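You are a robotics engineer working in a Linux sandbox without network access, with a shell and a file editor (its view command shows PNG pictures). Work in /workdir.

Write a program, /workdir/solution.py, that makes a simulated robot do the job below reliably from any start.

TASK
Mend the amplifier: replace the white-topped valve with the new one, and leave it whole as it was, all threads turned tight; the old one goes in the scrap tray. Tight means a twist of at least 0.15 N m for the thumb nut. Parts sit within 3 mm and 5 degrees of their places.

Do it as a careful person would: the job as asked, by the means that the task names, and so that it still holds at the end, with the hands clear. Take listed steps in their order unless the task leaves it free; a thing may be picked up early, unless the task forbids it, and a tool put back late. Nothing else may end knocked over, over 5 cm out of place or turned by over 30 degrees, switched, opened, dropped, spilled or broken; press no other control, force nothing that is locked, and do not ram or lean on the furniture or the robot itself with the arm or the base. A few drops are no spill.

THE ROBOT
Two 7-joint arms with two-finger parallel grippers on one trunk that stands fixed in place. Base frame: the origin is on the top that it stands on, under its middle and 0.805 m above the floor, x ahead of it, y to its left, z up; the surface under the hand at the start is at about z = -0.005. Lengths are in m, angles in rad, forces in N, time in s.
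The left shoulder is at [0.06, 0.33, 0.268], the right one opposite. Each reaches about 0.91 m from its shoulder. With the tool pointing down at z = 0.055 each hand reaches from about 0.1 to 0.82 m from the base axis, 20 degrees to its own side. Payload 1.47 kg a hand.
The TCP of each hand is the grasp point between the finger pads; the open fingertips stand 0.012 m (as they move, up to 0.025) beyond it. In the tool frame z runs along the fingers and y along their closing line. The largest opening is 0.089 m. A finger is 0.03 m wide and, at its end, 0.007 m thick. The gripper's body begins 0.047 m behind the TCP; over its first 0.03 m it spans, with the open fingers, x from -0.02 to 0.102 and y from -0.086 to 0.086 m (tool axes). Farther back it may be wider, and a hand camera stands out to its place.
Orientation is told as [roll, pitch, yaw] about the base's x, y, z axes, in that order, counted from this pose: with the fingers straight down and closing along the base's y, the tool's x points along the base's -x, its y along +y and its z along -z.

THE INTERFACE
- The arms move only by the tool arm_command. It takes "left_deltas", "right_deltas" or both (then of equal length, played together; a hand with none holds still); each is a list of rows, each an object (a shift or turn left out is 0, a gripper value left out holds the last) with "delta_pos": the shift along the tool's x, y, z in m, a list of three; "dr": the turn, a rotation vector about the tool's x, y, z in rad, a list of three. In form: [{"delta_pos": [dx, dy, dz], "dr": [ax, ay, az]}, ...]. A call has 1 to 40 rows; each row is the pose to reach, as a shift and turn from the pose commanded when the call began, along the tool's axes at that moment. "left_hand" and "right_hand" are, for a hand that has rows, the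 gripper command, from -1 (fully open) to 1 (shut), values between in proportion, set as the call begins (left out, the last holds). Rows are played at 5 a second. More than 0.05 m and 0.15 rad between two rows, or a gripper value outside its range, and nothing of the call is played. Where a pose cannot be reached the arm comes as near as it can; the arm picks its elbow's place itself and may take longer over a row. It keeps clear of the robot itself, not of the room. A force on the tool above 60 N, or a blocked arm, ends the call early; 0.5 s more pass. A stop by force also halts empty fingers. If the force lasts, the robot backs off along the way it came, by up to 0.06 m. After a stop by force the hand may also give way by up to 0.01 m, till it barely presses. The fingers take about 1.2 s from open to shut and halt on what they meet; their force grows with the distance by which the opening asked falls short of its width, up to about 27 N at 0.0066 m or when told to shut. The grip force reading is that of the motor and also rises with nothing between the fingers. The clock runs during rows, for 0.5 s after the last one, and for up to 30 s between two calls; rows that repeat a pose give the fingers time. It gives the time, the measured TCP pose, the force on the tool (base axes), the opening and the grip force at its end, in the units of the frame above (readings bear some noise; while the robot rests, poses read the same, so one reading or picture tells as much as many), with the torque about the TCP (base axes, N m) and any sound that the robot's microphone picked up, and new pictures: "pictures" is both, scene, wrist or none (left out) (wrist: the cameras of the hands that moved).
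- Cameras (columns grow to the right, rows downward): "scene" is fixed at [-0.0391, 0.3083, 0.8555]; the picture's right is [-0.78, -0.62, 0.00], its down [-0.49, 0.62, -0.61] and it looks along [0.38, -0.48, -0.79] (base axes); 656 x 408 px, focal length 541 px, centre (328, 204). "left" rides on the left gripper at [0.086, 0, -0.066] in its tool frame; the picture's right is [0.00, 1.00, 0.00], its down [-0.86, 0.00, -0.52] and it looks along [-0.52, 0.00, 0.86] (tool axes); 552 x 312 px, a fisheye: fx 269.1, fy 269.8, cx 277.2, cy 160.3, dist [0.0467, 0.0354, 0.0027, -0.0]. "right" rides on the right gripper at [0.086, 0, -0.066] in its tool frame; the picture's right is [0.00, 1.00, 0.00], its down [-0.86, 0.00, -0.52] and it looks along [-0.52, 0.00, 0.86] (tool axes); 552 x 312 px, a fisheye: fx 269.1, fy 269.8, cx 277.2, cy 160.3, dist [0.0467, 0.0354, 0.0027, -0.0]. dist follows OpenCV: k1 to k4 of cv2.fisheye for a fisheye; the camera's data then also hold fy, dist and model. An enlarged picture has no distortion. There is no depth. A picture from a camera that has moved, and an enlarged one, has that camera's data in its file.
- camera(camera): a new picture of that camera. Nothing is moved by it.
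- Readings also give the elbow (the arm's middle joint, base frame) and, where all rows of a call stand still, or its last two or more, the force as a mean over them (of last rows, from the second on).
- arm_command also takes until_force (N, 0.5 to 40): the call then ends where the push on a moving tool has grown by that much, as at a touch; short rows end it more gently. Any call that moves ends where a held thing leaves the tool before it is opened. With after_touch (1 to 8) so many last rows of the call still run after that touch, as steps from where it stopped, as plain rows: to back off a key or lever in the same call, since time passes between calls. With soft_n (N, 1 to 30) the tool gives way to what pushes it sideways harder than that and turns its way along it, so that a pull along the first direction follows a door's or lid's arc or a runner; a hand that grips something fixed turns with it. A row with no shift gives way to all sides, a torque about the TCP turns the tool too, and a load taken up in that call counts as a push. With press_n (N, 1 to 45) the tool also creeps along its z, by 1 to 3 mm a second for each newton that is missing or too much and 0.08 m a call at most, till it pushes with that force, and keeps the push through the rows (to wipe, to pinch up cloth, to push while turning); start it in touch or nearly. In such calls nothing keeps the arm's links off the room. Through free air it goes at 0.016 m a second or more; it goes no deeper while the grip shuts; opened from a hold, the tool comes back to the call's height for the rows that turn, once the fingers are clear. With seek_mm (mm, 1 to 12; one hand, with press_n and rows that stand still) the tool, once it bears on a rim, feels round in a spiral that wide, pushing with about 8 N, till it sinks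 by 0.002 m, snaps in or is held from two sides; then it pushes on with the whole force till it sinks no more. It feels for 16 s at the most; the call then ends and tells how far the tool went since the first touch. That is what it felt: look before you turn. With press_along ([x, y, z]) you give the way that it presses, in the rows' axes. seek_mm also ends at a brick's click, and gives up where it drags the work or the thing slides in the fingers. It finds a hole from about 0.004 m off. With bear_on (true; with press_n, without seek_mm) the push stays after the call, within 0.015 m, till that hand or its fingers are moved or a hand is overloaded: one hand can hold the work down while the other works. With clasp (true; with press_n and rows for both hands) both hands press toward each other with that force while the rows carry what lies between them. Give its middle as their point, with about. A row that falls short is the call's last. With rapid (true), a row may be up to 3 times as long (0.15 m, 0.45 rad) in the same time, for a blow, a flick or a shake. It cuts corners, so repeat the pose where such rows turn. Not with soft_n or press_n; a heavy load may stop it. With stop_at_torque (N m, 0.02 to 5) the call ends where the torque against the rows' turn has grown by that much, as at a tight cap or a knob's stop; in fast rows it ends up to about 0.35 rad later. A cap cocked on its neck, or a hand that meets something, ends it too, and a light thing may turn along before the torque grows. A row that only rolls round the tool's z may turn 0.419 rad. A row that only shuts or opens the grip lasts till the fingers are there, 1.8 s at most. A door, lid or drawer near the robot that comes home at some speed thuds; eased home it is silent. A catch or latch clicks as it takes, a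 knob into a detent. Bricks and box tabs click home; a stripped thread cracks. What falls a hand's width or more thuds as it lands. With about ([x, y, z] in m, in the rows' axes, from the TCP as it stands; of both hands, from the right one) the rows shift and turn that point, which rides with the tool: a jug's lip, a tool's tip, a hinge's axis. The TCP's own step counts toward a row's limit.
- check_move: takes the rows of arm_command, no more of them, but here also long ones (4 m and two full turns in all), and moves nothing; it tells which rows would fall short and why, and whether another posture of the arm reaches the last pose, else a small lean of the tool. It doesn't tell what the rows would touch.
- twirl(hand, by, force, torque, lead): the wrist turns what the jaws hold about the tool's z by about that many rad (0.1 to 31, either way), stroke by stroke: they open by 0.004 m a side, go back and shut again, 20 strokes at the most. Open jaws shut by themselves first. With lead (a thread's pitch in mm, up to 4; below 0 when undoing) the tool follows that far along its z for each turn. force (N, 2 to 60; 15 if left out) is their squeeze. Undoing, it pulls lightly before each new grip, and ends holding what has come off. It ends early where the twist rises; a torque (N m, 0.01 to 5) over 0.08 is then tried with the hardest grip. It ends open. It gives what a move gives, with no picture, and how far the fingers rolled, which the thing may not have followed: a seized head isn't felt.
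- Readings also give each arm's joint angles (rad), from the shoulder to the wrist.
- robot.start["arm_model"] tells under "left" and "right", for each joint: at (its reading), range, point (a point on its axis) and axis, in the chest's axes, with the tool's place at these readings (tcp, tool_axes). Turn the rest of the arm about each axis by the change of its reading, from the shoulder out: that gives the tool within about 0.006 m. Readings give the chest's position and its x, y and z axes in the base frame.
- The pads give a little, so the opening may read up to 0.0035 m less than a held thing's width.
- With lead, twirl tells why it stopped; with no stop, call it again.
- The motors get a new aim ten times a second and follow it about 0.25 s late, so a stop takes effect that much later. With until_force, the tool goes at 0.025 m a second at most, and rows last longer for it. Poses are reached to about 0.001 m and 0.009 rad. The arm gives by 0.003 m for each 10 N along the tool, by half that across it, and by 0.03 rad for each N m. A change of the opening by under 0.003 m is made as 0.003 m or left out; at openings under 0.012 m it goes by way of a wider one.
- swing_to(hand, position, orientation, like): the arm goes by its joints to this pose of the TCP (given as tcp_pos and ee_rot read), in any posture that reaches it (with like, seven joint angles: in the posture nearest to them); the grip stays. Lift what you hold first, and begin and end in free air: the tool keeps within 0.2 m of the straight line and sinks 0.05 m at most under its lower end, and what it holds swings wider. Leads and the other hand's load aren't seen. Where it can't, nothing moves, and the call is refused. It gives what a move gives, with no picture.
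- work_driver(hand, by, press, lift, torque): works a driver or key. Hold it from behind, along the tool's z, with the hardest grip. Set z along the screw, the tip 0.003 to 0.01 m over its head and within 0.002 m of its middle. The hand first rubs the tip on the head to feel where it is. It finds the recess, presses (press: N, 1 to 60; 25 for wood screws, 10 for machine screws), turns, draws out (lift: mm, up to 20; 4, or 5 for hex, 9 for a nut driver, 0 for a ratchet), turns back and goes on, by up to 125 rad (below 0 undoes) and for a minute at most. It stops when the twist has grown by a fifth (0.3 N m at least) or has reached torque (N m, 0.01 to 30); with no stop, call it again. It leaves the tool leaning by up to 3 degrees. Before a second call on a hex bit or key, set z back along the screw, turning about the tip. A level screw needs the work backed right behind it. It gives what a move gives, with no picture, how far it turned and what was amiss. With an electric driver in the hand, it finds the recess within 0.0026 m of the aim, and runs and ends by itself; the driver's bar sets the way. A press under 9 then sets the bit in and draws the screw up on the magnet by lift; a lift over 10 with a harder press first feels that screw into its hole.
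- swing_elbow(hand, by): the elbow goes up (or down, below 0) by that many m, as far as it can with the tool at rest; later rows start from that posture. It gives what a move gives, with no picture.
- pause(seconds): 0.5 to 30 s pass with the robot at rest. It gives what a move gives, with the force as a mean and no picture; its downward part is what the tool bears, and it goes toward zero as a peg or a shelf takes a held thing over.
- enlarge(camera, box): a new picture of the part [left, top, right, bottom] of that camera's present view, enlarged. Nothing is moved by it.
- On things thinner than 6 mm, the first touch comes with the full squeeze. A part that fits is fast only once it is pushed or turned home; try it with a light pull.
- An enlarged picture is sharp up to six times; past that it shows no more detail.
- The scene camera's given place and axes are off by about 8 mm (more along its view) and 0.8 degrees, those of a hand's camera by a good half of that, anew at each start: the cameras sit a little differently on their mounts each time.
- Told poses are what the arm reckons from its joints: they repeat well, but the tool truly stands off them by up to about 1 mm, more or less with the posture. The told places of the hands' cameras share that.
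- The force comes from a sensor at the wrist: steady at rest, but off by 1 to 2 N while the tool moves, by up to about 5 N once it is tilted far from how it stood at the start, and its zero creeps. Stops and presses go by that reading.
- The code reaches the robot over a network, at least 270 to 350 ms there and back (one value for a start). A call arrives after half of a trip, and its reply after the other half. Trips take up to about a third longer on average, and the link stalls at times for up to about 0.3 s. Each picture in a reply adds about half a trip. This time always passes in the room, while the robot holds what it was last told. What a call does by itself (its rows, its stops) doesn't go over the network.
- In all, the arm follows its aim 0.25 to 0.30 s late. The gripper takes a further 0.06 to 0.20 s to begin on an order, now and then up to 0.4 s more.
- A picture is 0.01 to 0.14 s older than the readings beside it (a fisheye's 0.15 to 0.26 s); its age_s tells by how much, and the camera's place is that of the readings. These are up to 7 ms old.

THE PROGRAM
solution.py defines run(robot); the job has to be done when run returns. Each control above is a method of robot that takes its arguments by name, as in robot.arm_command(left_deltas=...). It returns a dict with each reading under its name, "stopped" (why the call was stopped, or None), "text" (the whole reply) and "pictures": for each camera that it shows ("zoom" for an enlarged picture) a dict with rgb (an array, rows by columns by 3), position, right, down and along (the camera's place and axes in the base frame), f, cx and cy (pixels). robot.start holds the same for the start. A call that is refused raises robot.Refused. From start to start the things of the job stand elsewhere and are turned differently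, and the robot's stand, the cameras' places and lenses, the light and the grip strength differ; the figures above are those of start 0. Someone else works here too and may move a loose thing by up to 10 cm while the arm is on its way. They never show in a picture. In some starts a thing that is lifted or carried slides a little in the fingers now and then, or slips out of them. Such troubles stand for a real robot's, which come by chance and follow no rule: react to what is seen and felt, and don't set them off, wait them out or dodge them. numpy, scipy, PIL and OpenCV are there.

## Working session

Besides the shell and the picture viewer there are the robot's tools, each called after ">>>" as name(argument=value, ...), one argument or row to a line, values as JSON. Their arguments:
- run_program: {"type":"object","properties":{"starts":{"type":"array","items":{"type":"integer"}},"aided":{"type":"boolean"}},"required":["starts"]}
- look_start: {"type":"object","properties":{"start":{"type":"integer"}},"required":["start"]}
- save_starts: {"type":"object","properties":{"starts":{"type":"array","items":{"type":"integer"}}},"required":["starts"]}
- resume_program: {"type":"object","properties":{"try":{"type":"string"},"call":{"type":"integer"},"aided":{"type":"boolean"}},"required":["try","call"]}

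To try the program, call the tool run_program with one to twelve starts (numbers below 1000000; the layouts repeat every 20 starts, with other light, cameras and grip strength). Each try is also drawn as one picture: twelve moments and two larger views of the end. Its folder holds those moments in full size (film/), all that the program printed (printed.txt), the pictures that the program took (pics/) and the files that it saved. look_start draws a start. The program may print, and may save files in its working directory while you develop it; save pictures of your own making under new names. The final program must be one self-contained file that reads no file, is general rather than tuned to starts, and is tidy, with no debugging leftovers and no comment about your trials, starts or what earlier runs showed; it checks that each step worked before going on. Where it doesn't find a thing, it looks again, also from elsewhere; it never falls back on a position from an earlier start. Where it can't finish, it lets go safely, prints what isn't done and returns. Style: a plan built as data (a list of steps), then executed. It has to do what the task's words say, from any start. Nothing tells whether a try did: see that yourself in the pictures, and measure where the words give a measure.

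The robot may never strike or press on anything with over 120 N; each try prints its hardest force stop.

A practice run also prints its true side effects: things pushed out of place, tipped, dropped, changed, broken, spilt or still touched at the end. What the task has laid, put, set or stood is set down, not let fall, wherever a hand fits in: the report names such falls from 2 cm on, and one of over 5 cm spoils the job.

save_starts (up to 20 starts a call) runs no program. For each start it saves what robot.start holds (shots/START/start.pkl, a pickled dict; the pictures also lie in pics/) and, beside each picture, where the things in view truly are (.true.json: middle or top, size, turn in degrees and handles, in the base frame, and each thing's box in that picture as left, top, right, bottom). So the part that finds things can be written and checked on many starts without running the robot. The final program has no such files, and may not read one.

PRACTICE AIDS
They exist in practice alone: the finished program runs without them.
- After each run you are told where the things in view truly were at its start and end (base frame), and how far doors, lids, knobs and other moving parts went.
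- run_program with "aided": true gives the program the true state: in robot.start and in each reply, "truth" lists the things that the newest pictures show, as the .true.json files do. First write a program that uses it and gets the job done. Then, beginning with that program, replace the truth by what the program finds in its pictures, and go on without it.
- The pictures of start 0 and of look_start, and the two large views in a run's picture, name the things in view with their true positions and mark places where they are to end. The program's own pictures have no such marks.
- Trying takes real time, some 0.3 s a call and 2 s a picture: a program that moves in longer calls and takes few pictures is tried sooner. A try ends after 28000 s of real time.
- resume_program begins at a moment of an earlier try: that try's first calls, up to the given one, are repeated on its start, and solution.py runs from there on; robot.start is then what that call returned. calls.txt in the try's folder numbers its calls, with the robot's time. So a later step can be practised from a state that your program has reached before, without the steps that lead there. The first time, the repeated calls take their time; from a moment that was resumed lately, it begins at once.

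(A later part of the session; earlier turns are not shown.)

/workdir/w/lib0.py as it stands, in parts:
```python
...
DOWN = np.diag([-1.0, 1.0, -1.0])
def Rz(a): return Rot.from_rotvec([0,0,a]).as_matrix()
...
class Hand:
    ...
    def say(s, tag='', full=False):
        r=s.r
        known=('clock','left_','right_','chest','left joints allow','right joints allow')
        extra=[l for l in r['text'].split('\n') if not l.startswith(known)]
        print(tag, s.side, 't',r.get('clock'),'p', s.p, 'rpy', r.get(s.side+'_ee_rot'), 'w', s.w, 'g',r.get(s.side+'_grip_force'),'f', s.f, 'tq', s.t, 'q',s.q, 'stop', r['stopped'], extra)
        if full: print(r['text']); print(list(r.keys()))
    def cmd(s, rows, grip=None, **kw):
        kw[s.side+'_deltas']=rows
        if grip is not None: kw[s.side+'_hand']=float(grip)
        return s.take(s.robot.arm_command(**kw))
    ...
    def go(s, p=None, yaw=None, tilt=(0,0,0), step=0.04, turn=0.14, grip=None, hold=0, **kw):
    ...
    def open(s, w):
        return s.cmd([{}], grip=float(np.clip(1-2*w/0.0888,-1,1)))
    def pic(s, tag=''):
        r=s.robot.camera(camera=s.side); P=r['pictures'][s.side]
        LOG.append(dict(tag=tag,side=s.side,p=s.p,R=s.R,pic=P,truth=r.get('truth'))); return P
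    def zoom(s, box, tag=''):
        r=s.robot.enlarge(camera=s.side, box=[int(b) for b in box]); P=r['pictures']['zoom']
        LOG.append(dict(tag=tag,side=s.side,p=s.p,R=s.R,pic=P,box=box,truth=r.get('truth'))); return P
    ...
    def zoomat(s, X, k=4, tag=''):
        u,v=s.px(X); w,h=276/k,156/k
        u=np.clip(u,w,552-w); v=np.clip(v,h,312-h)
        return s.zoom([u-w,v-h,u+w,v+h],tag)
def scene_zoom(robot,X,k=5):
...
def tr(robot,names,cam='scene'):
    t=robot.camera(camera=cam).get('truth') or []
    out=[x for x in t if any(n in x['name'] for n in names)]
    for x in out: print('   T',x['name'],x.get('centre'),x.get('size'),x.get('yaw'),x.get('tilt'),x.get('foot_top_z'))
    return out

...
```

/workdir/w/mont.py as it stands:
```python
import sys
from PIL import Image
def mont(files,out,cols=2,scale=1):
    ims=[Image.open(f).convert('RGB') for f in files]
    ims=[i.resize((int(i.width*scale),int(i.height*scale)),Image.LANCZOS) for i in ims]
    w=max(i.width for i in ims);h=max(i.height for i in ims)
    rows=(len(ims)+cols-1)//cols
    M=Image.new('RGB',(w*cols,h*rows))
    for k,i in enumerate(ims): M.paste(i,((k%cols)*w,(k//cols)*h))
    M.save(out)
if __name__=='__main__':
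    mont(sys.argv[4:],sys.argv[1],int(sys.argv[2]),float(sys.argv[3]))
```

```bash
cd /workdir; d=$(ls -d runs/* | tail -1); echo $d; cat $d/printed.txt | head -c 6500; tail -1 $d/calls.txt;  python3 w/mont.py w/a.png 4 0.7 $(ls $d/pics/*zoom.png)
```

```text
runs/007_start0
 left t 6.0 p [0.3089 0.1442 0.166 ] rpy [-0.005, -0.002, 0.204] w 0.0396 g 0.0 f [-0.2 -0.1  0.3] tq [0.03 0.   0.01] q [0.915, -0.497, -0.269, 2.681, -0.155, 0.944, -2.169] stop None []
turned left t 10.8 p [0.309  0.1439 0.1668] rpy [0.0, -0.004, -1.475] w 0.0228 g 26.7 f [-0.2 -1.2  0.2] tq [-0.01  0.02 -0.03] q [0.052, -0.562, 0.567, 2.665, 0.353, 0.991, 2.016] stop None []
turned left t 20.2 p [0.3092 0.1437 0.1682] rpy [0.002, -0.002, -1.477] w 0.0232 g 26.8 f [ 0.9 -1.1  0.1] tq [0.03 0.08 0.02] q [0.044, -0.569, 0.578, 2.662, 0.358, 0.998, 2.011] stop None []
turned left t 29.3 p [0.309  0.1438 0.1684] rpy [0.0, -0.002, -1.475] w 0.0232 g 26.6 f [ 0.5 -0.3  0.4] tq [ 0.07  0.04 -0.01] q [0.035, -0.571, 0.585, 2.662, 0.363, 1.002, 2.007] stop None []
turned left t 38.7 p [0.309  0.1438 0.1688] rpy [0.0, -0.002, -1.48] w 0.0232 g 26.8 f [-0.3  0.3  0.5] tq [-0.03 -0.01 -0.01] q [0.033, -0.572, 0.585, 2.66, 0.363, 1.004, 2.002] stop None []
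turned left t 48.0 p [0.3092 0.1435 0.1693] rpy [0.0, -0.005, -1.475] w 0.0228 g 26.9 f [-4.2 -0.5  1.2] tq [-0.03 -0.08 -0.02] q [0.052, -0.565, 0.565, 2.66, 0.354, 1.0, 2.016] stop None []
turned left t 57.7 p [0.3088 0.1436 0.1704] rpy [0.0, -0.004, -1.478] w 0.022 g 26.5 f [ 0.1 -0.4  0.7] tq [ 0.03  0.01 -0.01] q [0.045, -0.572, 0.571, 2.66, 0.358, 1.005, 2.007] stop None []
pull left t 59.3 p [0.3088 0.1436 0.1704] rpy [0.0, -0.005, -1.477] w 0.022 g 26.6 f [ 1.6 -0.9 -5.7] tq [-0.06 -0.01  0.04] q [0.045, -0.572, 0.571, 2.66, 0.358, 1.005, 2.009] stop None []
   T thumb nut [0.309, 0.144, 0.149] [0.023, 0.023, 0.013] -150.0 0 [0.143, 0.156]
   T thumb nut [0.308, -0.02, 0.144] [0.023, 0.023, 0.013] -90.0 0 [0.138, 0.151]
turned left t 70.3 p [0.3088 0.144  0.1707] rpy [0.0, -0.003, -1.478] w 0.022 g 26.9 f [-0.7  0.8  0.1] tq [-0.02 -0.01 -0.01] q [0.033, -0.578, 0.581, 2.658, 0.365, 1.011, 2.0] stop None []
pull left t 71.8 p [0.3088 0.144  0.1708] rpy [0.002, -0.005, -1.482] w 0.022 g 27.0 f [ 1.1 -0.8 -5.4] tq [-0.06 -0.04  0.01] q [0.035, -0.578, 0.579, 2.66, 0.365, 1.009, 1.997] stop None []
   T thumb nut [0.309, 0.144, 0.15] [0.023, 0.023, 0.013] 115.0 0 [0.143, 0.156]
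   T thumb nut [0.308, -0.02, 0.144] [0.023, 0.023, 0.013] -90.0 0 [0.138, 0.151]
turned left t 84.5 p [0.3092 0.1439 0.1715] rpy [0.003, -0.002, -1.476] w 0.0224 g 27.0 f [-0.4  0.2 -0.1] tq [-0.03 -0.01  0.02] q [0.035, -0.578, 0.581, 2.656, 0.361, 1.011, 2.004] stop None []
pull left t 85.9 p [0.3092 0.144  0.1736] rpy [0.003, -0.002, -1.48] w 0.0224 g 27.1 f [-0.2  0.1 -0.5] tq [-0.02 -0.03  0.02] q [0.037, -0.581, 0.578, 2.653, 0.36, 1.018, 2.002] stop None []
   T thumb nut [0.309, 0.144, 0.152] [0.023, 0.023, 0.013] 19.0 0 [0.145, 0.159]
   T thumb nut [0.308, -0.02, 0.144] [0.023, 0.023, 0.013] -90.0 0 [0.138, 0.151]
up left t 95.1 p [0.3086 0.1439 0.2136] rpy [0.002, 0.002, 1.571] w 0.0224 g 27.6 f [ 0.1  0.3 -0.3] tq [-0.04  0.01  0.02] q [0.716, -0.541, -0.068, 2.58, -0.037, 1.103, -0.895] stop None []
 left t 99.6 p [0.2001 0.1202 0.045 ] rpy [0.003, 0.0, 1.572] w 0.0224 g 27.0 f [0.  0.1 0. ] tq [-0.02  0.    0.02] q [0.841, -0.344, 0.18, 3.009, 0.138, 0.476, -0.681] stop None []
set left t 102.3 p [0.2002 0.1196 0.0316] rpy [0.002, 0.002, 1.572] w 0.0224 g 27.3 f [ 0.  -0.1  0.2] tq [-0.03 -0.01  0.02] q [0.836, -0.271, 0.187, 3.011, 0.134, 0.4, -0.677] stop stopped in row 9 (left hand): the force on the tool changed by as much as was asked; the commanded pose now lies on the row's line, as far along as the tool got ["stopped in row 9 (left hand): the force on the tool changed by as much as was asked; the commanded pose now lies on the row's line, as far along as the tool got"]
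 left t 112.7 p [ 0.3085 -0.02    0.1661] rpy [-0.004, -0.002, 0.203] w 0.0396 g 0.1 f [0.1 0.3 0. ] tq [-0.05  0.02  0.02] q [1.026, -0.059, -0.073, 2.297, -0.005, 0.901, -1.981] stop None []
turned left t 117.5 p [ 0.3078 -0.0209  0.1671] rpy [0.0, -0.002, -1.48] w 0.0228 g 27.1 f [-1.2 -1.7  0.2] tq [0.09 0.19 0.01] q [0.798, -0.058, 0.157, 2.292, 0.012, 0.906, 2.608] stop None []
turned left t 126.6 p [ 0.308  -0.0209  0.1675] rpy [0.003, 0.002, -1.477] w 0.022 g 26.7 f [-1.4 -2.   0.3] tq [0.04 0.09 0.  ] q [0.656, -0.059, 0.298, 2.29, 0.016, 0.909, 2.609] stop None []
turned left t 136.1 p [ 0.3078 -0.0205  0.1684] rpy [0.004, -0.004, -1.482] w 0.022 g 26.4 f [-2.4 -2.2  0. ] tq [0.   0.04 0.  ] q [0.56, -0.068, 0.389, 2.295, 0.033, 0.906, 2.59] stop None []
turned left t 145.4 p [ 0.3079 -0.0206  0.1691] rpy [0.002, -0.004, -1.478] w 0.0224 g 26.7 f [-2.7 -2.   0. ] tq [-0.14  0.22  0.  ] q [0.497, -0.068, 0.452, 2.29, 0.038, 0.911, 2.588] stop None []
turned left t 154.7 p [ 0.3081 -0.0202  0.1705] rpy [0.0, -0.003, -1.487] w 0.0232 g 27.1 f [-1.5 -1.8  0.1] tq [0.03 0.17 0.02] q [0.45, -0.073, 0.499, 2.29, 0.047, 0.915, 2.573] stop None []
turned left t 164.0 p [ 0.3078 -0.0209  0.1705] rpy [0.002, -0.007, -1.482] w 0.0232 g 27.0 f [-0.6 -2.7  0. ] tq [-0.26  0.14 -0.01] q [0.424, -0.077, 0.524, 2.29, 0.052, 0.911, 2.574] stop None []
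pull left t 165.5 p [ 0.3078 -0.0208  0.1705] rpy [0.0, -0.007, -1.482] w 0.0232 g 26.9 f [ 1.  -4.9 -4.4] tq [-0.2   0.15  0.01] q [0.422, -0.075, 0.524, 2.29, 0.051, 0.913, 2.576] stop None []
   T thumb nut [0.201, 0.12, 0.01] [0.023, 0.023, 0.013] -166.0 0 [0.004, 0.017]
   T thumb nut [0.308, -0.02, 0.149] [0.023, 0.023, 0.013] 51.0 0 [0.142, 0.155]
turned left t 176.8 p [ 0.3083 -0.0205  0.171 ] rpy [-0.002, 0.0, -1.485] w 0.0232 g 27.6 f [-1.8 -1.9  0.2] tq [0.01 0.14 0.  ] q [0.407, -0.073, 0.541, 2.285, 0.051, 0.922, 2.571] stop None []
pull left t 178.3 p [ 0.3083 -0.0204  0.171 ] rpy [-0.002, -0.004, -1.482] w 0.0232 g 27.3 f [-0.5 -3.7 -4.1] tq [-0.04  0.27 -0.01] q [0.405, -0.075, 0.541, 2.286, 0.054, 0.918, 2.571] stop None []
   T thumb nut [0.201, 0.12, 0.01] [0.023, 0.023, 0.013] -166.0 0 [0.004, 0.017]
   T thumb nut [0.308, -0.02, 0.149] [0.023, 0.023, 0.013] -45.0 0 [0.143, 0.156]
turned left t 189.5 p [ 0.3078 -0.0201  0.1716] rpy [0.002, -0.004, -1.48] w 0.0228 g 27.2 f [-2.4 -1.3 -0.1] tq [0.07 0.14 0.  ] q [0.386, -0.08, 0.562, 2.29, 0.054, 0.916, 2.573] stop None []
pull left t 190.9 p [ 0.3078 -0.02    0.1717] rpy [-0.002, -0.005, -1.48] w 0.0228 g 26.3 f [-0.6 -3.2 -4.4] tq [-0.02  0.25  0.02] q [0.384, -0.08, 0.56, 2.288, 0.058, 0.918, 2.571] stop None []
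   T thumb nut [0.201, 0.12, 0.01] [0.023, 0.023, 0.013] -166.0 0 [0.004, 0.017]
   T thumb nut [0.308, -0.02, 0.15] [0.023, 0.023, 0.013] -142.0 0 [0117 233.8 s enlarge
```

```bash
cd /workdir; sed -i "s/'stop', r\['stopped'\], extra)/[e[:150] for e in extra])/" w/lib0.py; cat > w/e1.py <<'E'
def main(robot):
    L,Rr=Hand(robot,'left'),Hand(robot,'right')
    H=np.pi/2; c=np.array([0.3087,0.062,0])
    L.go(c+[0,0,0.16],H,step=0.004); L.say('lift')
    L.go(c+[0,0,0.26],H,step=0.01); L.say('lift'); L.zoom([0,0,552,312]); tr(robot,['cage','bar'],'left')
    scene_zoom(robot,c+[0,0,0.1],3)
    L.go([0.385,0.31,0.26],H,step=0.02);L.go([0.385,0.31,0.105],H,step=0.02)
    L.go([0.385,0.31,0.08],H,step=0.002,until_force=4); L.say('set')
    L.open(0.08); L.go([0.385,0.31,0.22],H); L.pic(); tr(robot,['cage','bar'],'left')
    L.go(c+[0,0,0.22],H,grip=0.1); L.pic('bar'); tr(robot,['bar'],'left')
    L.zoomat(c+[0,-0.082,0.13],4); L.zoomat(c+[0,0.082,0.13],5); scene_zoom(robot,c+[0,0,0.1],3)
    L.go(c+[0,0,0.22],0.0); L.zoom([100,0,452,312],'bar')
    L.go(c+[-0.08,0,0.15],0.0,tilt=[0,-0.5,0]); L.zoom([100,0,452,312],'bar')
    L.go(c+[0,0,0.22],H)
E
cat w/lib0.py w/e1.py > solution.py
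```

```text
(no output)
```

>>> resume_program(
  try="007_start0",
  call=117,
  aided=true,
)

```text
start 0: the program ran to its end; ended at 271 s after 25 calls; force stops 0; side effects: none; picture: runs/008_start0/film.png
truly, at the start (base frame, m): valve cage middle [0.309, 0.062, 0.092], turned -90.0 degrees; preamp valve middle [0.309, 0.106, 0.076], turned -90.0 degrees; mains valve middle [0.308, 0.018, 0.08], turned -90.0 degrees; new valve middle [0.182, 0.006, 0.014], turned -73.0 degrees; thumb nut middle [0.309, 0.144, 0.145], turned 70.0 degrees; thumb nut middle [0.308, -0.02, 0.144], turned -90.0 degrees; white-topped valve middle [0.309, 0.062, 0.083], turned -90.0 degrees; scrap tray top [0.266, -0.227, 0.008], turned 77.0 degrees; fret file middle [0.563, 0.024, 0.482], turned -83.0 degrees; guitar slide middle [0.575, 0.181, 0.505], turned -91.0 degrees; amplifier middle [0.339, 0.062, 0.076], turned -90.0 degrees; amplifier leaflet middle [0.543, -0.048, 0.138], turned -94.0 degrees; amplifier board middle [0.293, 0.052, 0.009], turned -90.0 degrees; scrap tray middle [0.266, -0.227, 0.016], turned 77.0 degrees; bench tuner switch middle [0.518, 0.335, 0.039], turned to -0.0 degrees (shut 0.0, open 50.0)
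truly, at the end (base frame, m): keeper bar middle [0.309, 0.062, 0.119], turned -90.0 degrees; valve cage middle [0.386, 0.31, 0.049], turned -90.0 degrees; preamp valve middle [0.309, 0.106, 0.076], turned -90.0 degrees; mains valve middle [0.309, 0.018, 0.08], turned -90.0 degrees; new valve middle [0.183, 0.006, 0.014], turned -73.0 degrees; thumb nut middle [0.201, 0.12, 0.01], turned -166.0 degrees; thumb nut middle [0.2, 0.069, 0.01], turned -64.0 degrees; white-topped valve middle [0.309, 0.062, 0.083], turned -90.0 degrees; scrap tray top [0.266, -0.227, 0.008], turned 77.0 degrees; amplifier middle [0.339, 0.062, 0.076], turned -90.0 degrees; amplifier board middle [0.294, 0.052, 0.009], turned -90.0 degrees; amplifier leaflet middle [0.543, -0.048, 0.138], turned -94.0 degrees; scrap tray middle [0.266, -0.227, 0.016], turned 77.0 degrees; felt polishing block middle [0.24, -0.378, 0.013], turned -90.0 degrees; open wax tin middle [0.4, -0.379, 0.005], turned 90.0 degrees; fret file middle [0.563, 0.024, 0.482], turned -83.0 degrees
truly, parts that move: bench tuner switch turns from 0 (shut) to 50 (open) degrees: -0 at the start, -0 to -0 on the way, -0 at the end; cloths drawer slides from 0 (shut) to 336 (open) mm: 50.4 at the start, 50.4 to 50.4 on the way, 50.4 at the end; battery tester test button slides from 0 (shut) to 4 (open) mm: -0 at the start, -0 to -0 on the way, -0 at the end
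lift left t 236.2 p [0.3083 0.0623 0.1601] rpy [0.002, 0.0, 1.571] w 0.054 g 26.5 f [-0.2  0.3 -2.3] tq [-0.05 -0.01  0.01] q [0.606, -0.265, 0.211, 2.519, 0.073, 0.885, -0.806] []
lift left t 239.1 p [0.3084 0.0618 0.2602] rpy [0.002, 0.0, 1.571] w 0.054 g 26.6 f [ 0.   0.2 -2.6] tq [-0.04  0.01  0.01] q [0.604, -0.379, 0.192, 2.316, 0.077, 1.201, -0.817] []
   T keeper bar [0.309, 0.062, 0.119] [0.18, 0.022, 0.008] -90.0 0 [0.115, 0.123]
   T valve cage [0.308, 0.062, 0.217] [0.194, 0.054, 0.091] -90.0 0 [0.171, 0.262]
set left t 250.0 p [0.3853 0.3098 0.0925] rpy [0.004, 0.0, 1.571] w 0.054 g 26.1 f [-0.1  0.7 -2.3] tq [-0.11  0.    0.01] q [0.375, -0.251, -0.33, 2.73, -0.131, 0.658, -1.412] ["stopped in row 9 (left hand): the force on the tool changed by as much as was asked; the commanded pose now lies on the row's line, as far along as th"]
   T keeper bar [0.309, 0.062, 0.119] [0.18, 0.022, 0.008] -90.0 0 [0.115, 0.123]
   T valve cage [0.386, 0.31, 0.049] [0.194, 0.054, 0.091] -90.0 0 [0.004, 0.095]
   T keeper bar [0.309, 0.062, 0.119] [0.18, 0.022, 0.008] -90.0 0 [0.115, 0.123]
wall 45.357994556427
```

```bash
cd /workdir; d=$(ls -d runs/* | tail -1); echo $d; tail -1 $d/calls.txt;  python3 w/mont.py w/a.png 4 0.7 $(ls runs/007*/pics/*zoom.png | head -3) $(ls $d/pics/*zoom.png | tail -7)
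```

```text
runs/008_start0
142 270.9 s arm_command
```

View /workdir/w/a.png

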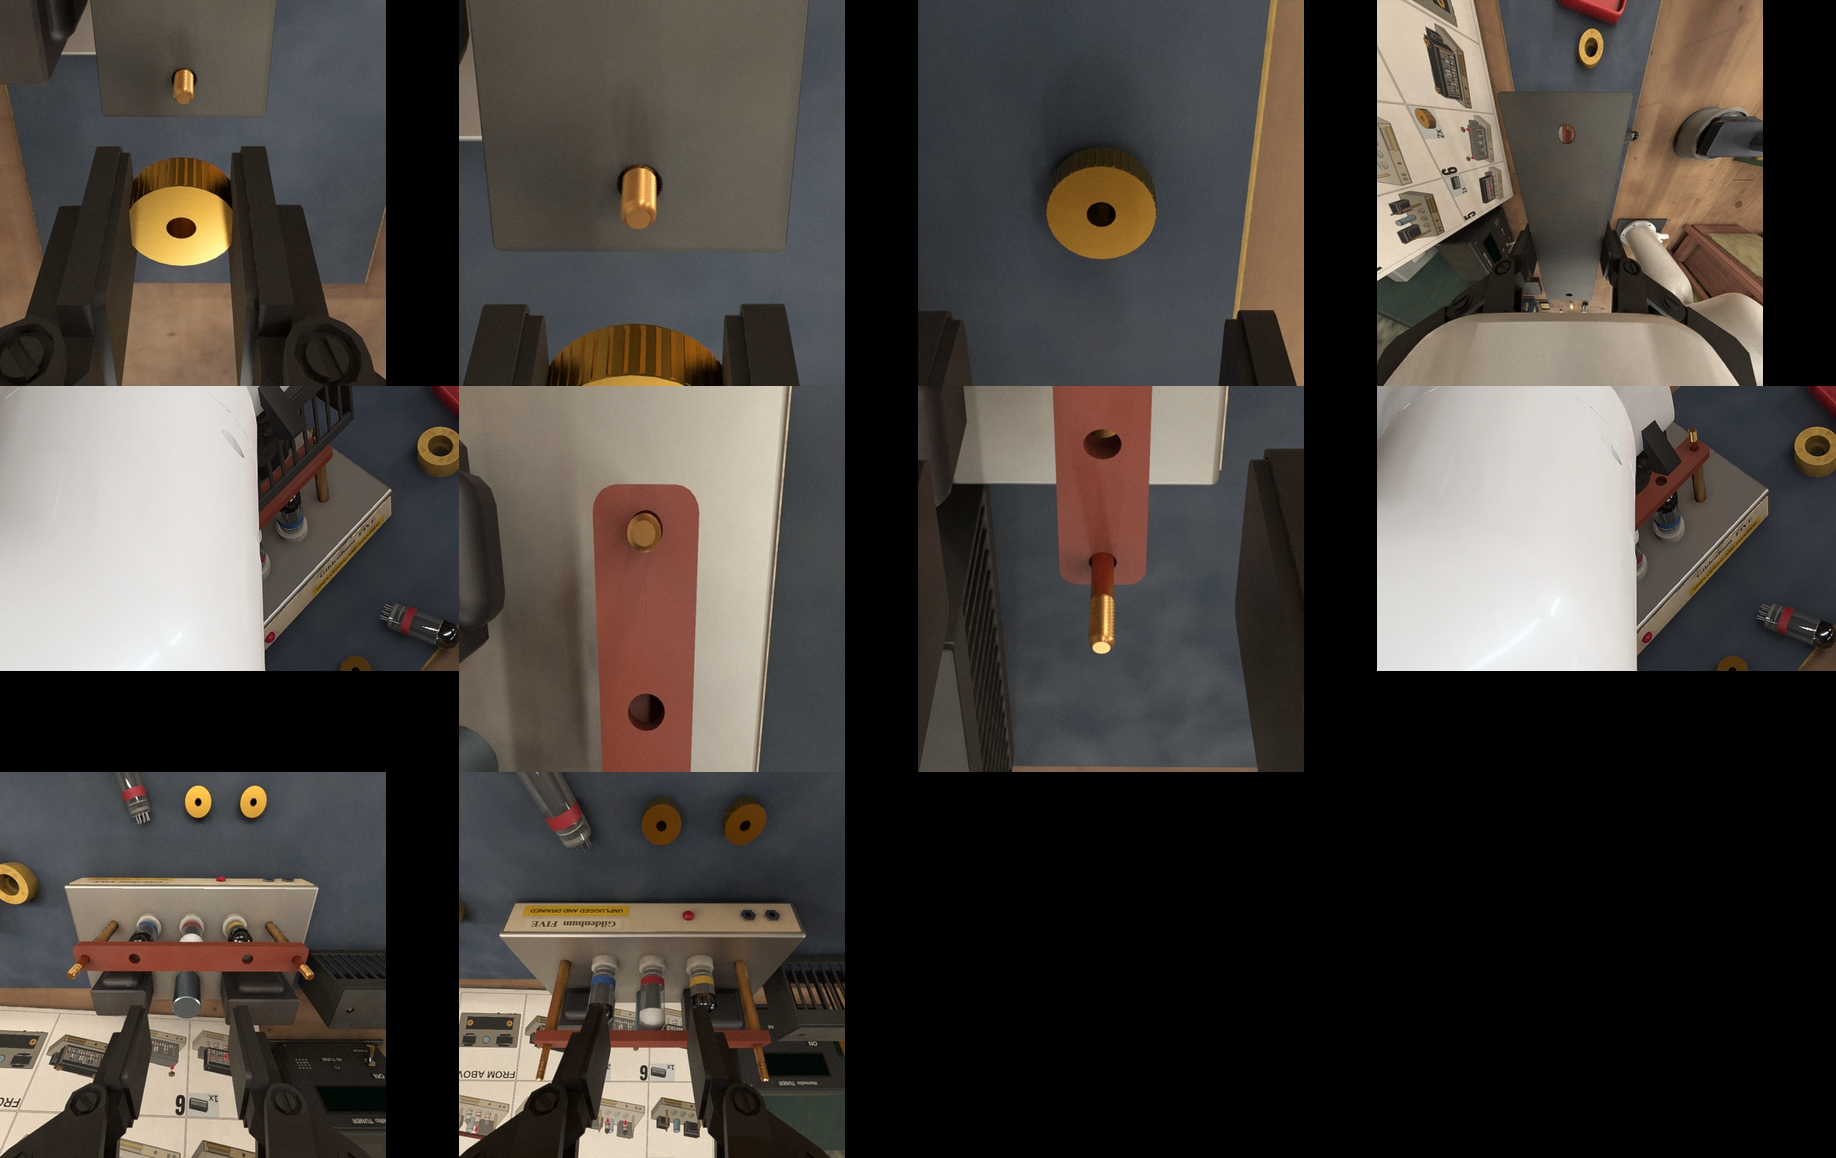

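```bash
cd /workdir; cat > w/e1.py <<'E'
def main(robot):
    L,Rr=Hand(robot,'left'),Hand(robot,'right')
    H=np.pi/2; c=np.array([0.3087,0.062,0])
    L.go(c+[0,0,0.1385],H,step=0.02,hold=2); L.open(0); L.say('bar'); L.zoom([60,0,492,312])
    L.go(c+[0,0,0.18],H,step=0.004); L.say('lift')
    L.go(c+[0,0,0.21],H,step=0.01); L.zoomat(L.p+[0,-0.082,-0.016],4); L.zoomat(L.p+[0,0.082,-0.016],6)
    L.go([0.30,0.31,0.21],H,step=0.02);L.go([0.30,0.31,0.045],H,step=0.02); L.say()
    L.go([0.30,0.31,0.02],H,step=0.002,until_force=3); L.say('set')
    L.open(0.036); L.go([0.30,0.31,0.22],H); L.pic(); tr(robot,['cage','bar'],'left')
    L.go(c+[0,0,0.2],0.6,grip=1-2*0.033/0.0888); L.zoomat(c+[0,0,0.09],3)
    L.go(c+[0,0,0.105],0.6,step=0.01,hold=2); L.open(0); L.say('valve'); L.zoomat(c+[0,0,0.07],2.5)
    for i in range(8):
        L.cmd([{'delta_pos':[0,0,-0.001]},{'delta_pos':[0,0,-0.002]}]); L.say('pull')
    tr(robot,['white','amplifier'],'left')
    L.go(c+[0,0,0.15],0.6,step=0.005); L.say(); L.zoomat(L.p+[0,0,-0.04],2.5); L.zoomat(c+[0,0,0.055],6)
    L.go(c+[0,0,0.23],0.6)
    L.go([0.27,-0.02,0.26],np.pi)
    Rr.go([0.27,-0.14,0.18],H,tilt=[1.2,0,0]) if False else None
    scene_zoom(robot,L.p+[0,0,-0.04],6); scene_zoom(robot,c+[0,0,0.055],8)
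    L.go([0.3087-0.086,0.062,0.16],np.pi); L.zoomat(c+[0,0,0.055],7); 
E
cat w/lib0.py w/e1.py > solution.py
```

```text
(no output)
```

>>> resume_program(
  try="008_start0",
  call=142,
  aided=true,
)

```text
start 0: the program ran to its end; ended at 326 s after 39 calls; force stops 1, the hardest at 77 N; side effects: va dead is still touched; picture: runs/009_start0/film.png
truly, at the start (base frame, m): valve cage middle [0.309, 0.062, 0.092], turned -90.0 degrees; preamp valve middle [0.309, 0.106, 0.076], turned -90.0 degrees; mains valve middle [0.308, 0.018, 0.08], turned -90.0 degrees; new valve middle [0.182, 0.006, 0.014], turned -73.0 degrees; thumb nut middle [0.309, 0.144, 0.145], turned 70.0 degrees; thumb nut middle [0.308, -0.02, 0.144], turned -90.0 degrees; white-topped valve middle [0.309, 0.062, 0.083], turned -90.0 degrees; scrap tray top [0.266, -0.227, 0.008], turned 77.0 degrees; fret file middle [0.563, 0.024, 0.482], turned -83.0 degrees; guitar slide middle [0.575, 0.181, 0.505], turned -91.0 degrees; amplifier middle [0.339, 0.062, 0.076], turned -90.0 degrees; amplifier leaflet middle [0.543, -0.048, 0.138], turned -94.0 degrees; amplifier board middle [0.293, 0.052, 0.009], turned -90.0 degrees; scrap tray middle [0.266, -0.227, 0.016], turned 77.0 degrees; bench tuner switch middle [0.518, 0.335, 0.039], turned to -0.0 degrees (shut 0.0, open 50.0)
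truly, at the end (base frame, m): keeper bar middle [0.3, 0.311, 0.008], turned -90.0 degrees; valve cage middle [0.387, 0.31, 0.049], turned -90.0 degrees; preamp valve middle [0.308, 0.108, 0.076], turned -91.0 degrees; mains valve middle [0.306, 0.02, 0.08], turned -91.0 degrees; new valve middle [0.182, 0.006, 0.014], turned -73.0 degrees; thumb nut middle [0.2, 0.12, 0.01], turned -166.0 degrees; thumb nut middle [0.2, 0.069, 0.01], turned -64.0 degrees; white-topped valve middle [0.224, 0.063, 0.137], turned 55.0 degrees; scrap tray top [0.266, -0.226, 0.008], turned 77.0 degrees; amplifier middle [0.337, 0.063, 0.076], turned -91.0 degrees; amplifier board middle [0.294, 0.052, 0.009], turned -90.0 degrees; scrap tray middle [0.266, -0.226, 0.016], turned 77.0 degrees; felt polishing block middle [0.24, -0.378, 0.013], turned -90.0 degrees; amplifier leaflet middle [0.543, -0.048, 0.138], turned -94.0 degrees; open wax tin middle [0.4, -0.379, 0.005], turned 90.0 degrees; cloths drawer middle [0.04, -0.126, -0.134], slid to 0.0504 (shut 0.0, open 0.336)
truly, parts that move: bench tuner switch turns from 0 (shut) to 50 (open) degrees: -0 at the start, -0 to -0 on the way, -0 at the end; cloths drawer slides from 0 (shut) to 336 (open) mm: 50.4 at the start, 50.4 to 50.4 on the way, 50.4 at the end; battery tester test button slides from 0 (shut) to 4 (open) mm: -0 at the start, -0 to -0 on the way, -0 at the end
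 0.03] q [0.778, -0.141, 0.044, 2.587, 0.003, 0.698, -1.717] ['stops so far: 1, the hardest at 77 N']
pull left t 303.3 p [0.3094 0.0625 0.1056] rpy [0.0, -0.004, 0.604] w 0.0208 g 27.0 f [ 1.3 -0.7 -5.5] tq [-0.13 -0.04  0.03] q [0.778, -0.143, 0.044, 2.587, 0.003, 0.696, -1.717] ['stops so far: 1, the hardest at 77 N']
pull left t 304.7 p [0.3093 0.0627 0.1056] rpy [-0.002, -0.004, 0.604] w 0.0208 g 26.7 f [  1.8  -1.8 -11.4] tq [-0.22 -0.16  0.02] q [0.778, -0.145, 0.044, 2.59, 0.003, 0.695, -1.717] ['stops so far: 1, the hardest at 77 N']
pull left t 305.9 p [0.3092 0.0628 0.1056] rpy [-0.004, -0.005, 0.606] w 0.0208 g 26.7 f [  3.4  -3.6 -15.7] tq [-0.29 -0.25  0.03] q [0.778, -0.147, 0.044, 2.594, 0.003, 0.691, -1.717] ['stops so far: 1, the hardest at 77 N']
pull left t 307.3 p [0.3088 0.0633 0.1063] rpy [-0.002, -0.005, 0.604] w 0.0208 g 26.2 f [  4.1  -3.1 -18.2] tq [-0.31 -0.22  0.  ] q [0.778, -0.148, 0.044, 2.592, 0.003, 0.695, -1.717] ['stops so far: 1, the hardest at 77 N']
pull left t 308.6 p [0.3089 0.0637 0.1074] rpy [-0.002, -0.005, 0.604] w 0.0208 g 27.0 f [  4.1  -2.6 -18.3] tq [-0.29 -0.28 -0.02] q [0.778, -0.152, 0.045, 2.592, 0.002, 0.7, -1.717] ['stops so far: 1, the hardest at 77 N']
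pull left t 309.8 p [0.3092 0.0642 0.1094] rpy [0.002, -0.009, 0.605] w 0.0208 g 27.2 f [  5.   -1.  -19.2] tq [-0.18 -0.35  0.01] q [0.777, -0.155, 0.045, 2.588, -0.002, 0.709, -1.712] ['stops so far: 1, the hardest at 77 N']
pull left t 311.1 p [0.3088 0.0642 0.1109] rpy [0.002, -0.009, 0.605] w 0.0208 g 27.0 f [  4.6  -0.7 -19.1] tq [-0.17 -0.34  0.01] q [0.777, -0.161, 0.045, 2.587, -0.002, 0.716, -1.712] ['stops so far: 1, the hardest at 77 N']
pull left t 312.4 p [0.3093 0.0618 0.1218] rpy [0.0, -0.003, 0.604] w 0.0208 g 27.1 f [-0.1  0.6 -0.6] tq [-0.11 -0.01  0.  ] q [0.778, -0.18, 0.045, 2.569, 0.007, 0.752, -1.719] ['heard: pop', 'stops so far: 1, the hardest at 77 N']
   T white-topped valve [0.309, 0.062, 0.099] [0.021, 0.021, 0.07] -90.0 0 [0.064, 0.134]
   T amplifier [0.337, 0.063, 0.076] [0.25, 0.14, 0.145] -91.0 0 [0.004, 0.149]
   T amplifier board [0.294, 0.052, 0.009] [0.74, 0.26, 0.029] -90.0 0 [-0.005, 0.024]
   T amplifier leaflet [0.543, -0.048, 0.138] [0.42, 0.145, 0.287] -94.0 0 [-0.005, 0.282]
 left t 315.1 p [0.3084 0.0629 0.1495] rpy [0.0, 0.005, 0.595] w 0.0208 g 26.3 f [-0.5  0.2 -0.2] tq [-0.05 -0.07  0.02] q [0.78, -0.241, 0.038, 2.536, 0.019, 0.846, -1.74] ['stops so far: 1, the hardest at 77 N']
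wall 87.2389760017395
```

```bash
cd /workdir; d=$(ls -d runs/* | tail -1); echo $d; tail -1 $d/calls.txt; head -c 2200 $d/printed.txt; python3 w/mont.py w/a.png 5 0.6  $(ls $d/pics/*zoom.png | tail -10)
```

```text
runs/009_start0
181 325.6 s enlarge
bar left t 274.9 p [0.3088 0.0618 0.1386] rpy [0.006, 0.002, 1.571] w 0.022 g 26.6 f [-0.1  0.1  0. ] tq [-0.09 -0.02  0.02] q [0.515, -0.225, 0.305, 2.545, 0.098, 0.817, -0.826] []
lift left t 278.5 p [0.3087 0.0618 0.1802] rpy [-0.004, -0.004, 1.571] w 0.022 g 27.1 f [-0.3  0.4 -0.7] tq [-0.08 -0.03  0.  ] q [0.518, -0.304, 0.295, 2.484, 0.101, 0.953, -0.829] []
 left t 287.6 p [0.3013 0.3095 0.0559] rpy [0.002, 0.0, 1.56] w 0.022 g 27.2 f [-1.   0.   1.1] tq [-0.07 -0.15 -0.03] q [0.272, -0.449, -0.251, 3.033, -0.206, 0.555, -1.36] ['stops so far: 1, the hardest at 77 N', 'stopped in row 9 (left hand): the force on the tool passed its limit at 77 N (the readings are from after the stop); the commanded pose is now the mea']
set left t 289.0 p [0.3009 0.31   0.0558] rpy [-0.002, 0.0, 1.562] w 0.022 g 26.8 f [-0.5  0.6  0.4] tq [-0.11 -0.05  0.01] q [0.269, -0.454, -0.251, 3.037, -0.208, 0.553, -1.36] ['stops so far: 1, the hardest at 77 N', "stopped in row 3 (left hand): the force on the tool changed by as much as was asked; the commanded pose now lies on the row's line, as far along as th"]
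   T keeper bar [0.3, 0.31, 0.008] [0.18, 0.022, 0.008] -90.0 0 [0.004, 0.012]
   T valve cage [0.387, 0.31, 0.049] [0.194, 0.054, 0.091] -90.0 0 [0.004, 0.095]
valve left t 301.6 p [0.3094 0.0625 0.1056] rpy [0.002, -0.004, 0.606] w 0.0208 g 27.2 f [-0.2  1.2  0.2] tq [-0.09 -0.02  0.03] q [0.778, -0.141, 0.044, 2.587, 0.003, 0.698, -1.717] ['stops so far: 1, the hardest at 77 N']
pull left t 303.3 p [0.3094 0.0625 0.1056] rpy [0.0, -0.004, 0.604] w 0.0208 g 27.0 f [ 1.3 -0.7 -5.5] tq [-0.13 -0.04  0.03] q [0.778, -0.143, 0.044, 2.587, 0.003, 0.696, -1.717] ['stops so far: 1, the hardest at 77 N']
pull left t 304.7 p [0.3093 0.0627 0.1056] rpy [-0.002, -0.004, 0.604] w 0.0208 g 26.7 f [  1.8  -1.8 -11.4] tq [-0.22 -0.16  0.02] q [0.778, -0.145, 0.044, 2.59, 0.003, 0.695, -1.717] ['stops so far: 1, the hardest at 77 N']
pull left t 305.9 p [0.3092 0.0628 0.1056] rpy [-0.004, -0.005, 0.606] w 0.0208 g 26.7 f [  3.4  -3.6 -15.7] tq [-0.29 -0.25  0.03] q [0.778, -0.147, 0.044, 2.594, 0.003, 0.691, -1.717] ['stops so far: 1, the hardest at 77 N']
pull left t 307.3 p [0.3088 0.0
```

View /workdir/w/a.png

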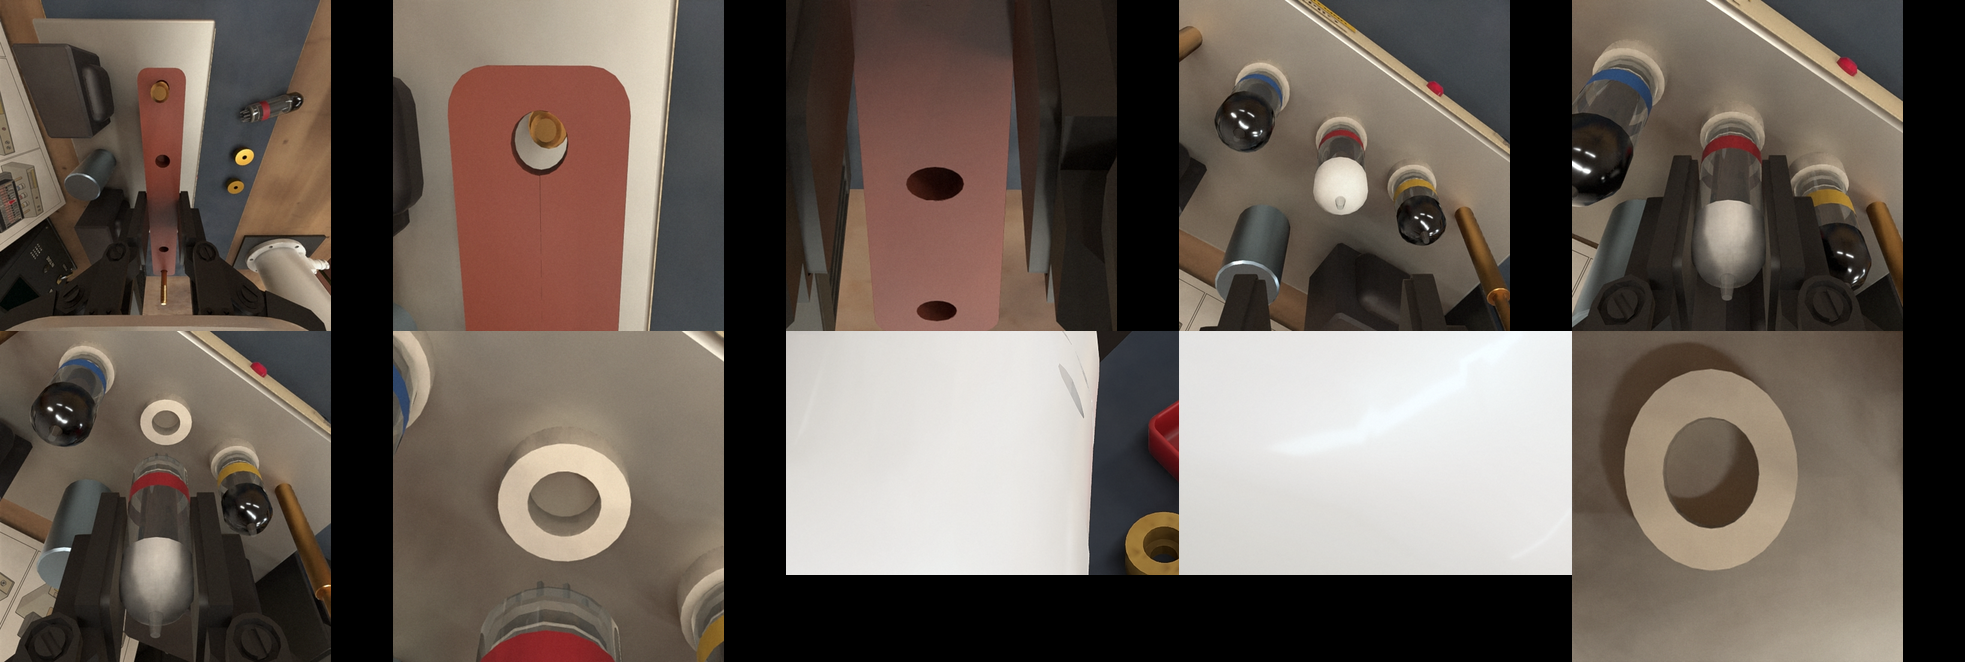

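```bash
cd /workdir; cat >> w/lib0.py <<'E'
def settle(L,p,yaw,tilt=(0,0,0),tol=0.00035,n=4):
    p=np.asarray(p,float); R=Rot.from_rotvec(tilt).as_matrix()@Rz(yaw)@DOWN
    L.go(p,yaw,tilt,hold=2,step=0.02); es=[]
    for i in range(n+1):
        e=p-L.p; w=Rot.from_matrix(L.R.T@R).as_rotvec(); es.append((np.round(e*1000,1).tolist(),np.round(w*1000).tolist()))
        if np.hypot(*e[:2])<tol or i==n: break
        L.cmd([{'delta_pos':(0.6*L.R.T@e).tolist(),'dr':(0.6*w).tolist()}]*2)
    print('  settle',es)
E
sed -i "s/'right joints allow')/'right joints allow','stops so far')/; s/e\[:150\]/e[:260]/" w/lib0.py
cat > w/e1.py <<'E'
def main(robot):
    L,Rr=Hand(robot,'left'),Hand(robot,'right')
    c=np.array([0.307,0.064,0]); Y=0.6
    L.go([0.2227,0.062,0.22],np.pi); L.go(c+[0,0,0.22],Y); L.go(c+[0,0,0.135],Y); L.zoomat(c+[0,0,0.06],4,'sock')
    for off in ([0,0],[1,0],[-1,0],[0,1],[0,-1],[2,0],[-2,0],[0,2],[0,-2]):
        q=c+np.array(off+[0])/1000
        settle(L,q+[0,0,0.117],Y)
        L.cmd([{'delta_pos':[0,0,0.001*k]} for k in range(1,16)],until_force=4); print(off,L.p,L.f)
        L.cmd([{'delta_pos':[0,0,0.002]}]*2); print('    ',L.p,L.f)
        L.cmd([{'delta_pos':[0,0,-0.004*k]} for k in range(1,5)]); L.say('   up')
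    settle(L,c+[0.002,0.001,0.117],Y)
    L.cmd([{'delta_pos':[0,0,0.001*k]} for k in range(1,16)],until_force=3); L.say()
    L.cmd([{}]*5,press_n=12,seek_mm=4); L.say('seek')
    for i in range(6):
        L.cmd([{'delta_pos':[0,0,0.001]},{'delta_pos':[0,0,0.002]}]); L.say('push')
    tr(robot,['white','amplifier'],'left')
E
cat w/lib0.py w/e1.py > solution.py
```

```text
(no output)
```

>>> resume_program(
  try="009_start0",
  call=181,
  aided=true,
)

```text
start 0: the program ran to its end; ended at 430 s after 60 calls; force stops 1, the hardest at 77 N; side effects: va dead is still touched; picture: runs/010_start0/film.png
truly, at the start (base frame, m): valve cage middle [0.309, 0.062, 0.092], turned -90.0 degrees; preamp valve middle [0.309, 0.106, 0.076], turned -90.0 degrees; mains valve middle [0.308, 0.018, 0.08], turned -90.0 degrees; new valve middle [0.182, 0.006, 0.014], turned -73.0 degrees; thumb nut middle [0.309, 0.144, 0.145], turned 70.0 degrees; thumb nut middle [0.308, -0.02, 0.144], turned -90.0 degrees; white-topped valve middle [0.309, 0.062, 0.083], turned -90.0 degrees; scrap tray top [0.266, -0.227, 0.008], turned 77.0 degrees; fret file middle [0.563, 0.024, 0.482], turned -83.0 degrees; guitar slide middle [0.575, 0.181, 0.505], turned -91.0 degrees; amplifier middle [0.339, 0.062, 0.076], turned -90.0 degrees; amplifier leaflet middle [0.543, -0.048, 0.138], turned -94.0 degrees; amplifier board middle [0.293, 0.052, 0.009], turned -90.0 degrees; scrap tray middle [0.266, -0.227, 0.016], turned 77.0 degrees; bench tuner switch middle [0.518, 0.335, 0.039], turned to -0.0 degrees (shut 0.0, open 50.0)
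truly, at the end (base frame, m): keeper bar middle [0.3, 0.31, 0.008], turned -90.0 degrees; valve cage middle [0.387, 0.31, 0.049], turned -90.0 degrees; preamp valve middle [0.308, 0.108, 0.076], turned -91.0 degrees; mains valve middle [0.306, 0.02, 0.08], turned -91.0 degrees; new valve middle [0.183, 0.006, 0.014], turned -73.0 degrees; thumb nut middle [0.201, 0.12, 0.01], turned -166.0 degrees; thumb nut middle [0.201, 0.068, 0.01], turned -64.0 degrees; white-topped valve middle [0.307, 0.064, 0.083], turned -93.0 degrees; scrap tray top [0.266, -0.227, 0.008], turned 77.0 degrees; amplifier middle [0.337, 0.063, 0.076], turned -91.0 degrees; amplifier board middle [0.294, 0.052, 0.009], turned -90.0 degrees; amplifier leaflet middle [0.543, -0.048, 0.138], turned -94.0 degrees; scrap tray middle [0.266, -0.227, 0.016], turned 77.0 degrees; felt polishing block middle [0.24, -0.378, 0.013], turned -90.0 degrees; open wax tin middle [0.4, -0.379, 0.005], turned 90.0 degrees; cloths drawer middle [0.04, -0.126, -0.134], slid to 0.0504 (shut 0.0, open 0.336)
truly, parts that move: bench tuner switch turns from 0 (shut) to 50 (open) degrees: -0 at the start, -0 to -0 on the way, -0 at the end; battery tester test button slides from 0 (shut) to 4 (open) mm: -0 at the start, -0 to -0 on the way, -0 at the end; cloths drawer slides from 0 (shut) to 336 (open) mm: 50.4 at the start, 50.4 to 50.4 on the way, 50.4 at the end
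074 0.0621 0.1127] [-0.5  1.1  3.7]
   up left t 405.5 p [0.3071 0.0626 0.1263] rpy [0.0, -0.003, 0.602] w 0.0208 g 26.8 f [ 0.2  0.8 -0.6] tq [-0.12  0.05  0.01] q [0.876, -0.197, -0.049, 2.571, -0.019, 0.766, -1.698] []
  settle [([0.5, 0.9, -0.1], [0.0, 3.0, 2.0]), ([-0.2, 0.2, -0.3], [-2.0, -6.0, -7.0])]
 left t 410.7 p [0.3096 0.0645 0.1125] rpy [-0.002, 0.006, 0.593] w 0.0208 g 26.4 f [-0.1  1.   0.1] tq [-0.16  0.    0.01] q [0.873, -0.164, -0.059, 2.585, -0.007, 0.721, -1.728] ["stopped in row 8 (left hand): the force on the tool changed by as much as was asked; the commanded pose now lies on the row's line, as far along as the tool got"]
seek left t 422.0 p [0.3078 0.0648 0.1104] rpy [-0.003, 0.026, 0.59] w 0.0208 g 27.1 f [ 0.2 -0.1  0.5] tq [-0.08 -0.02  0.02] q [0.869, -0.162, -0.063, 2.592, 0.026, 0.714, -1.765] ['the left tool went since the first touch: [-0.0024, 0.0008, -0.0024]', 'stopped in row 5 (left hand): it sank and bears again, or is held from two sides; the commanded pose is now the measured one']
push left t 423.3 p [0.308  0.0648 0.1104] rpy [-0.002, 0.028, 0.59] w 0.0208 g 27.4 f [-1.2  2.1  4.8] tq [-0.05  0.12  0.03] q [0.869, -0.161, -0.063, 2.588, 0.028, 0.716, -1.766] []
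push left t 424.6 p [0.3081 0.0646 0.1104] rpy [0.0, 0.03, 0.59] w 0.0208 g 26.8 f [-3.   3.6  9.6] tq [0.08 0.2  0.02] q [0.869, -0.157, -0.063, 2.585, 0.028, 0.719, -1.766] []
push left t 425.8 p [0.3083 0.0645 0.1104] rpy [0.003, 0.03, 0.59] w 0.0208 g 26.7 f [-4.4  5.3 14.2] tq [0.14 0.3  0.01] q [0.869, -0.155, -0.063, 2.583, 0.03, 0.723, -1.768] []
push left t 427.1 p [0.3083 0.0645 0.1099] rpy [0.002, 0.03, 0.59] w 0.0208 g 26.9 f [-4.8  5.  17.5] tq [0.18 0.3  0.01] q [0.869, -0.155, -0.063, 2.585, 0.03, 0.719, -1.77] []
push left t 428.5 p [0.3086 0.0643 0.109 ] rpy [0.003, 0.03, 0.59] w 0.0208 g 26.6 f [-5.8  6.3 20. ] tq [0.19 0.34 0.02] q [0.869, -0.152, -0.063, 2.583, 0.03, 0.719, -1.77] []
push left t 429.8 p [0.3082 0.0643 0.1066] rpy [0.002, 0.028, 0.59] w 0.0208 g 27.1 f [-3.5  6.6 18.3] tq [0.23 0.26 0.02] q [0.869, -0.147, -0.061, 2.587, 0.028, 0.709, -1.765] ['heard: snap']
   T white-topped valve [0.307, 0.064, 0.083] [0.021, 0.021, 0.07] -93.0 0 [0.048, 0.118]
   T amplifier [0.337, 0.063, 0.076] [0.25, 0.14, 0.145] -91.0 0 [0.004, 0.149]
   T amplifier board [0.294, 0.052, 0.009] [0.74, 0.26, 0.029] -90.0 0 [-0.005, 0.024]
   T amplifier leaflet [0.543, -0.048, 0.138] [0.42, 0.145, 0.287] -94.0 0 [-0.005, 0.282]
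wall 195.569482088089
```

```bash
cd /workdir; d=$(ls -d runs/* | tail -1); echo $d; tail -1 $d/calls.txt; head -c -1900 $d/printed.txt | grep -v "  up" | cut -c1-330
```

```text
runs/010_start0
241 430.1 s camera
  settle [([0.0, -0.1, 0.1], [-5.0, 2.0, 6.0])]
[0, 0] [0.3071 0.0647 0.1127] [ 0.1  0.8 -1.1]
     [0.3072 0.0642 0.1126] [-0.7  4.2  2.7]
  settle [([-0.3, 0.0, 0.0], [4.0, 2.0, -3.0])]
[1, 0] [0.3076 0.0643 0.1132] [-0.8  0.5 -0.5]
     [0.3077 0.0643 0.1126] [-1.3  1.4  2.7]
  settle [([0.4, 0.1, 0.5], [-5.0, -7.0, -3.0]), ([0.2, 0.3, 0.4], [3.0, 2.0, -3.0]), ([-0.5, -0.5, -0.4], [3.0, 2.0, 5.0]), ([0.4, 0.4, -0.3], [3.0, 2.0, 5.0]), ([-0.4, -0.2, -0.2], [-5.0, -7.0, -3.0])]
[-1, 0] [0.307  0.0647 0.1122] [0.5 1.  0. ]
     [0.3069 0.0645 0.112 ] [0.7 3.6 4.3]
  settle [([0.0, 0.3, 0.2], [3.0, 2.0, -3.0])]
[0, 1] [0.3068 0.0641 0.1118] [ 0.1  0.3 -0.8]
     [0.3071 0.0641 0.1118] [-2.6  0.2  1.9]
  settle [([0.3, 0.0, 0.2], [-4.0, 2.0, -0.0])]
[0, -1] [0.3065 0.0641 0.1118] [-0.4  1.1  0.6]
     [0.3069 0.0637 0.1117] [-2.9  4.3  5.7]
  settle [([-0.2, 0.1, -0.6], [-4.0, 2.0, 1.0])]
[2, 0] [0.3091 0.0639 0.1126] [-0.3  0.5  0.2]
     [0.3095 0.0635 0.1126] [0.  0.7 3.7]
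  settle [([-0.1, 0.3, 0.4], [2.0, -0.0, 0.0])]
[-2, 0] [0.306  0.0638 0.1126] [0.4 0.6 0. ]
     [0.3058 0.064  0.1125] [2.4 2.2 2.9]
  settle [([0.3, 0.1, 0.4], [0.0, 3.0, 2.0])]
[0, 2] [0.3074 0.0651 0.1122] [-0.3  0.7  0.2]
     [0.3073 0.0652 0.1123] [-0.7  1.   3.9]
  settle [([0.4, 0.7, 0.0], [0.0, 3.0, 2.0]), ([-0.6, 0.1, 0.1], [-2.0, -5.0, -7.0]), ([0.0, -0.9, 0.3], [0.0, 4.0, 2.0]), ([0.3, 0.7, 0.3], [-2.0, -6.0, 2.0]), ([-0.7, 0.0, -1.0], [0.0, 3.0, 2.0])]
[0, -2] [0.3076 0.0619 0.1128] [-0.2  0.8  0. ]
     [0.3074 0.0621 0.1127] [-0.5  1.1  3.7]
  settle [([0.5, 0.9, -0.1], [0.0, 3.0, 2.0]), ([-0.2, 0.2, -0.3], [-2.0, -6.0, -7.0])]
 left t 410.7 p [0.3096 0.0645 0.1125] rpy [-0.002, 0.006, 0.593] w 0.0208 g 26.4 f [-0.1  1.   0.1] tq [-0.16  0.    0.01] q [0.873, -0.164, -0.059, 2.585, -0.007, 0.721, -1.728] ["stopped in row 8 (left hand): the force on the tool changed by as much as was asked; the commanded pose now 
```

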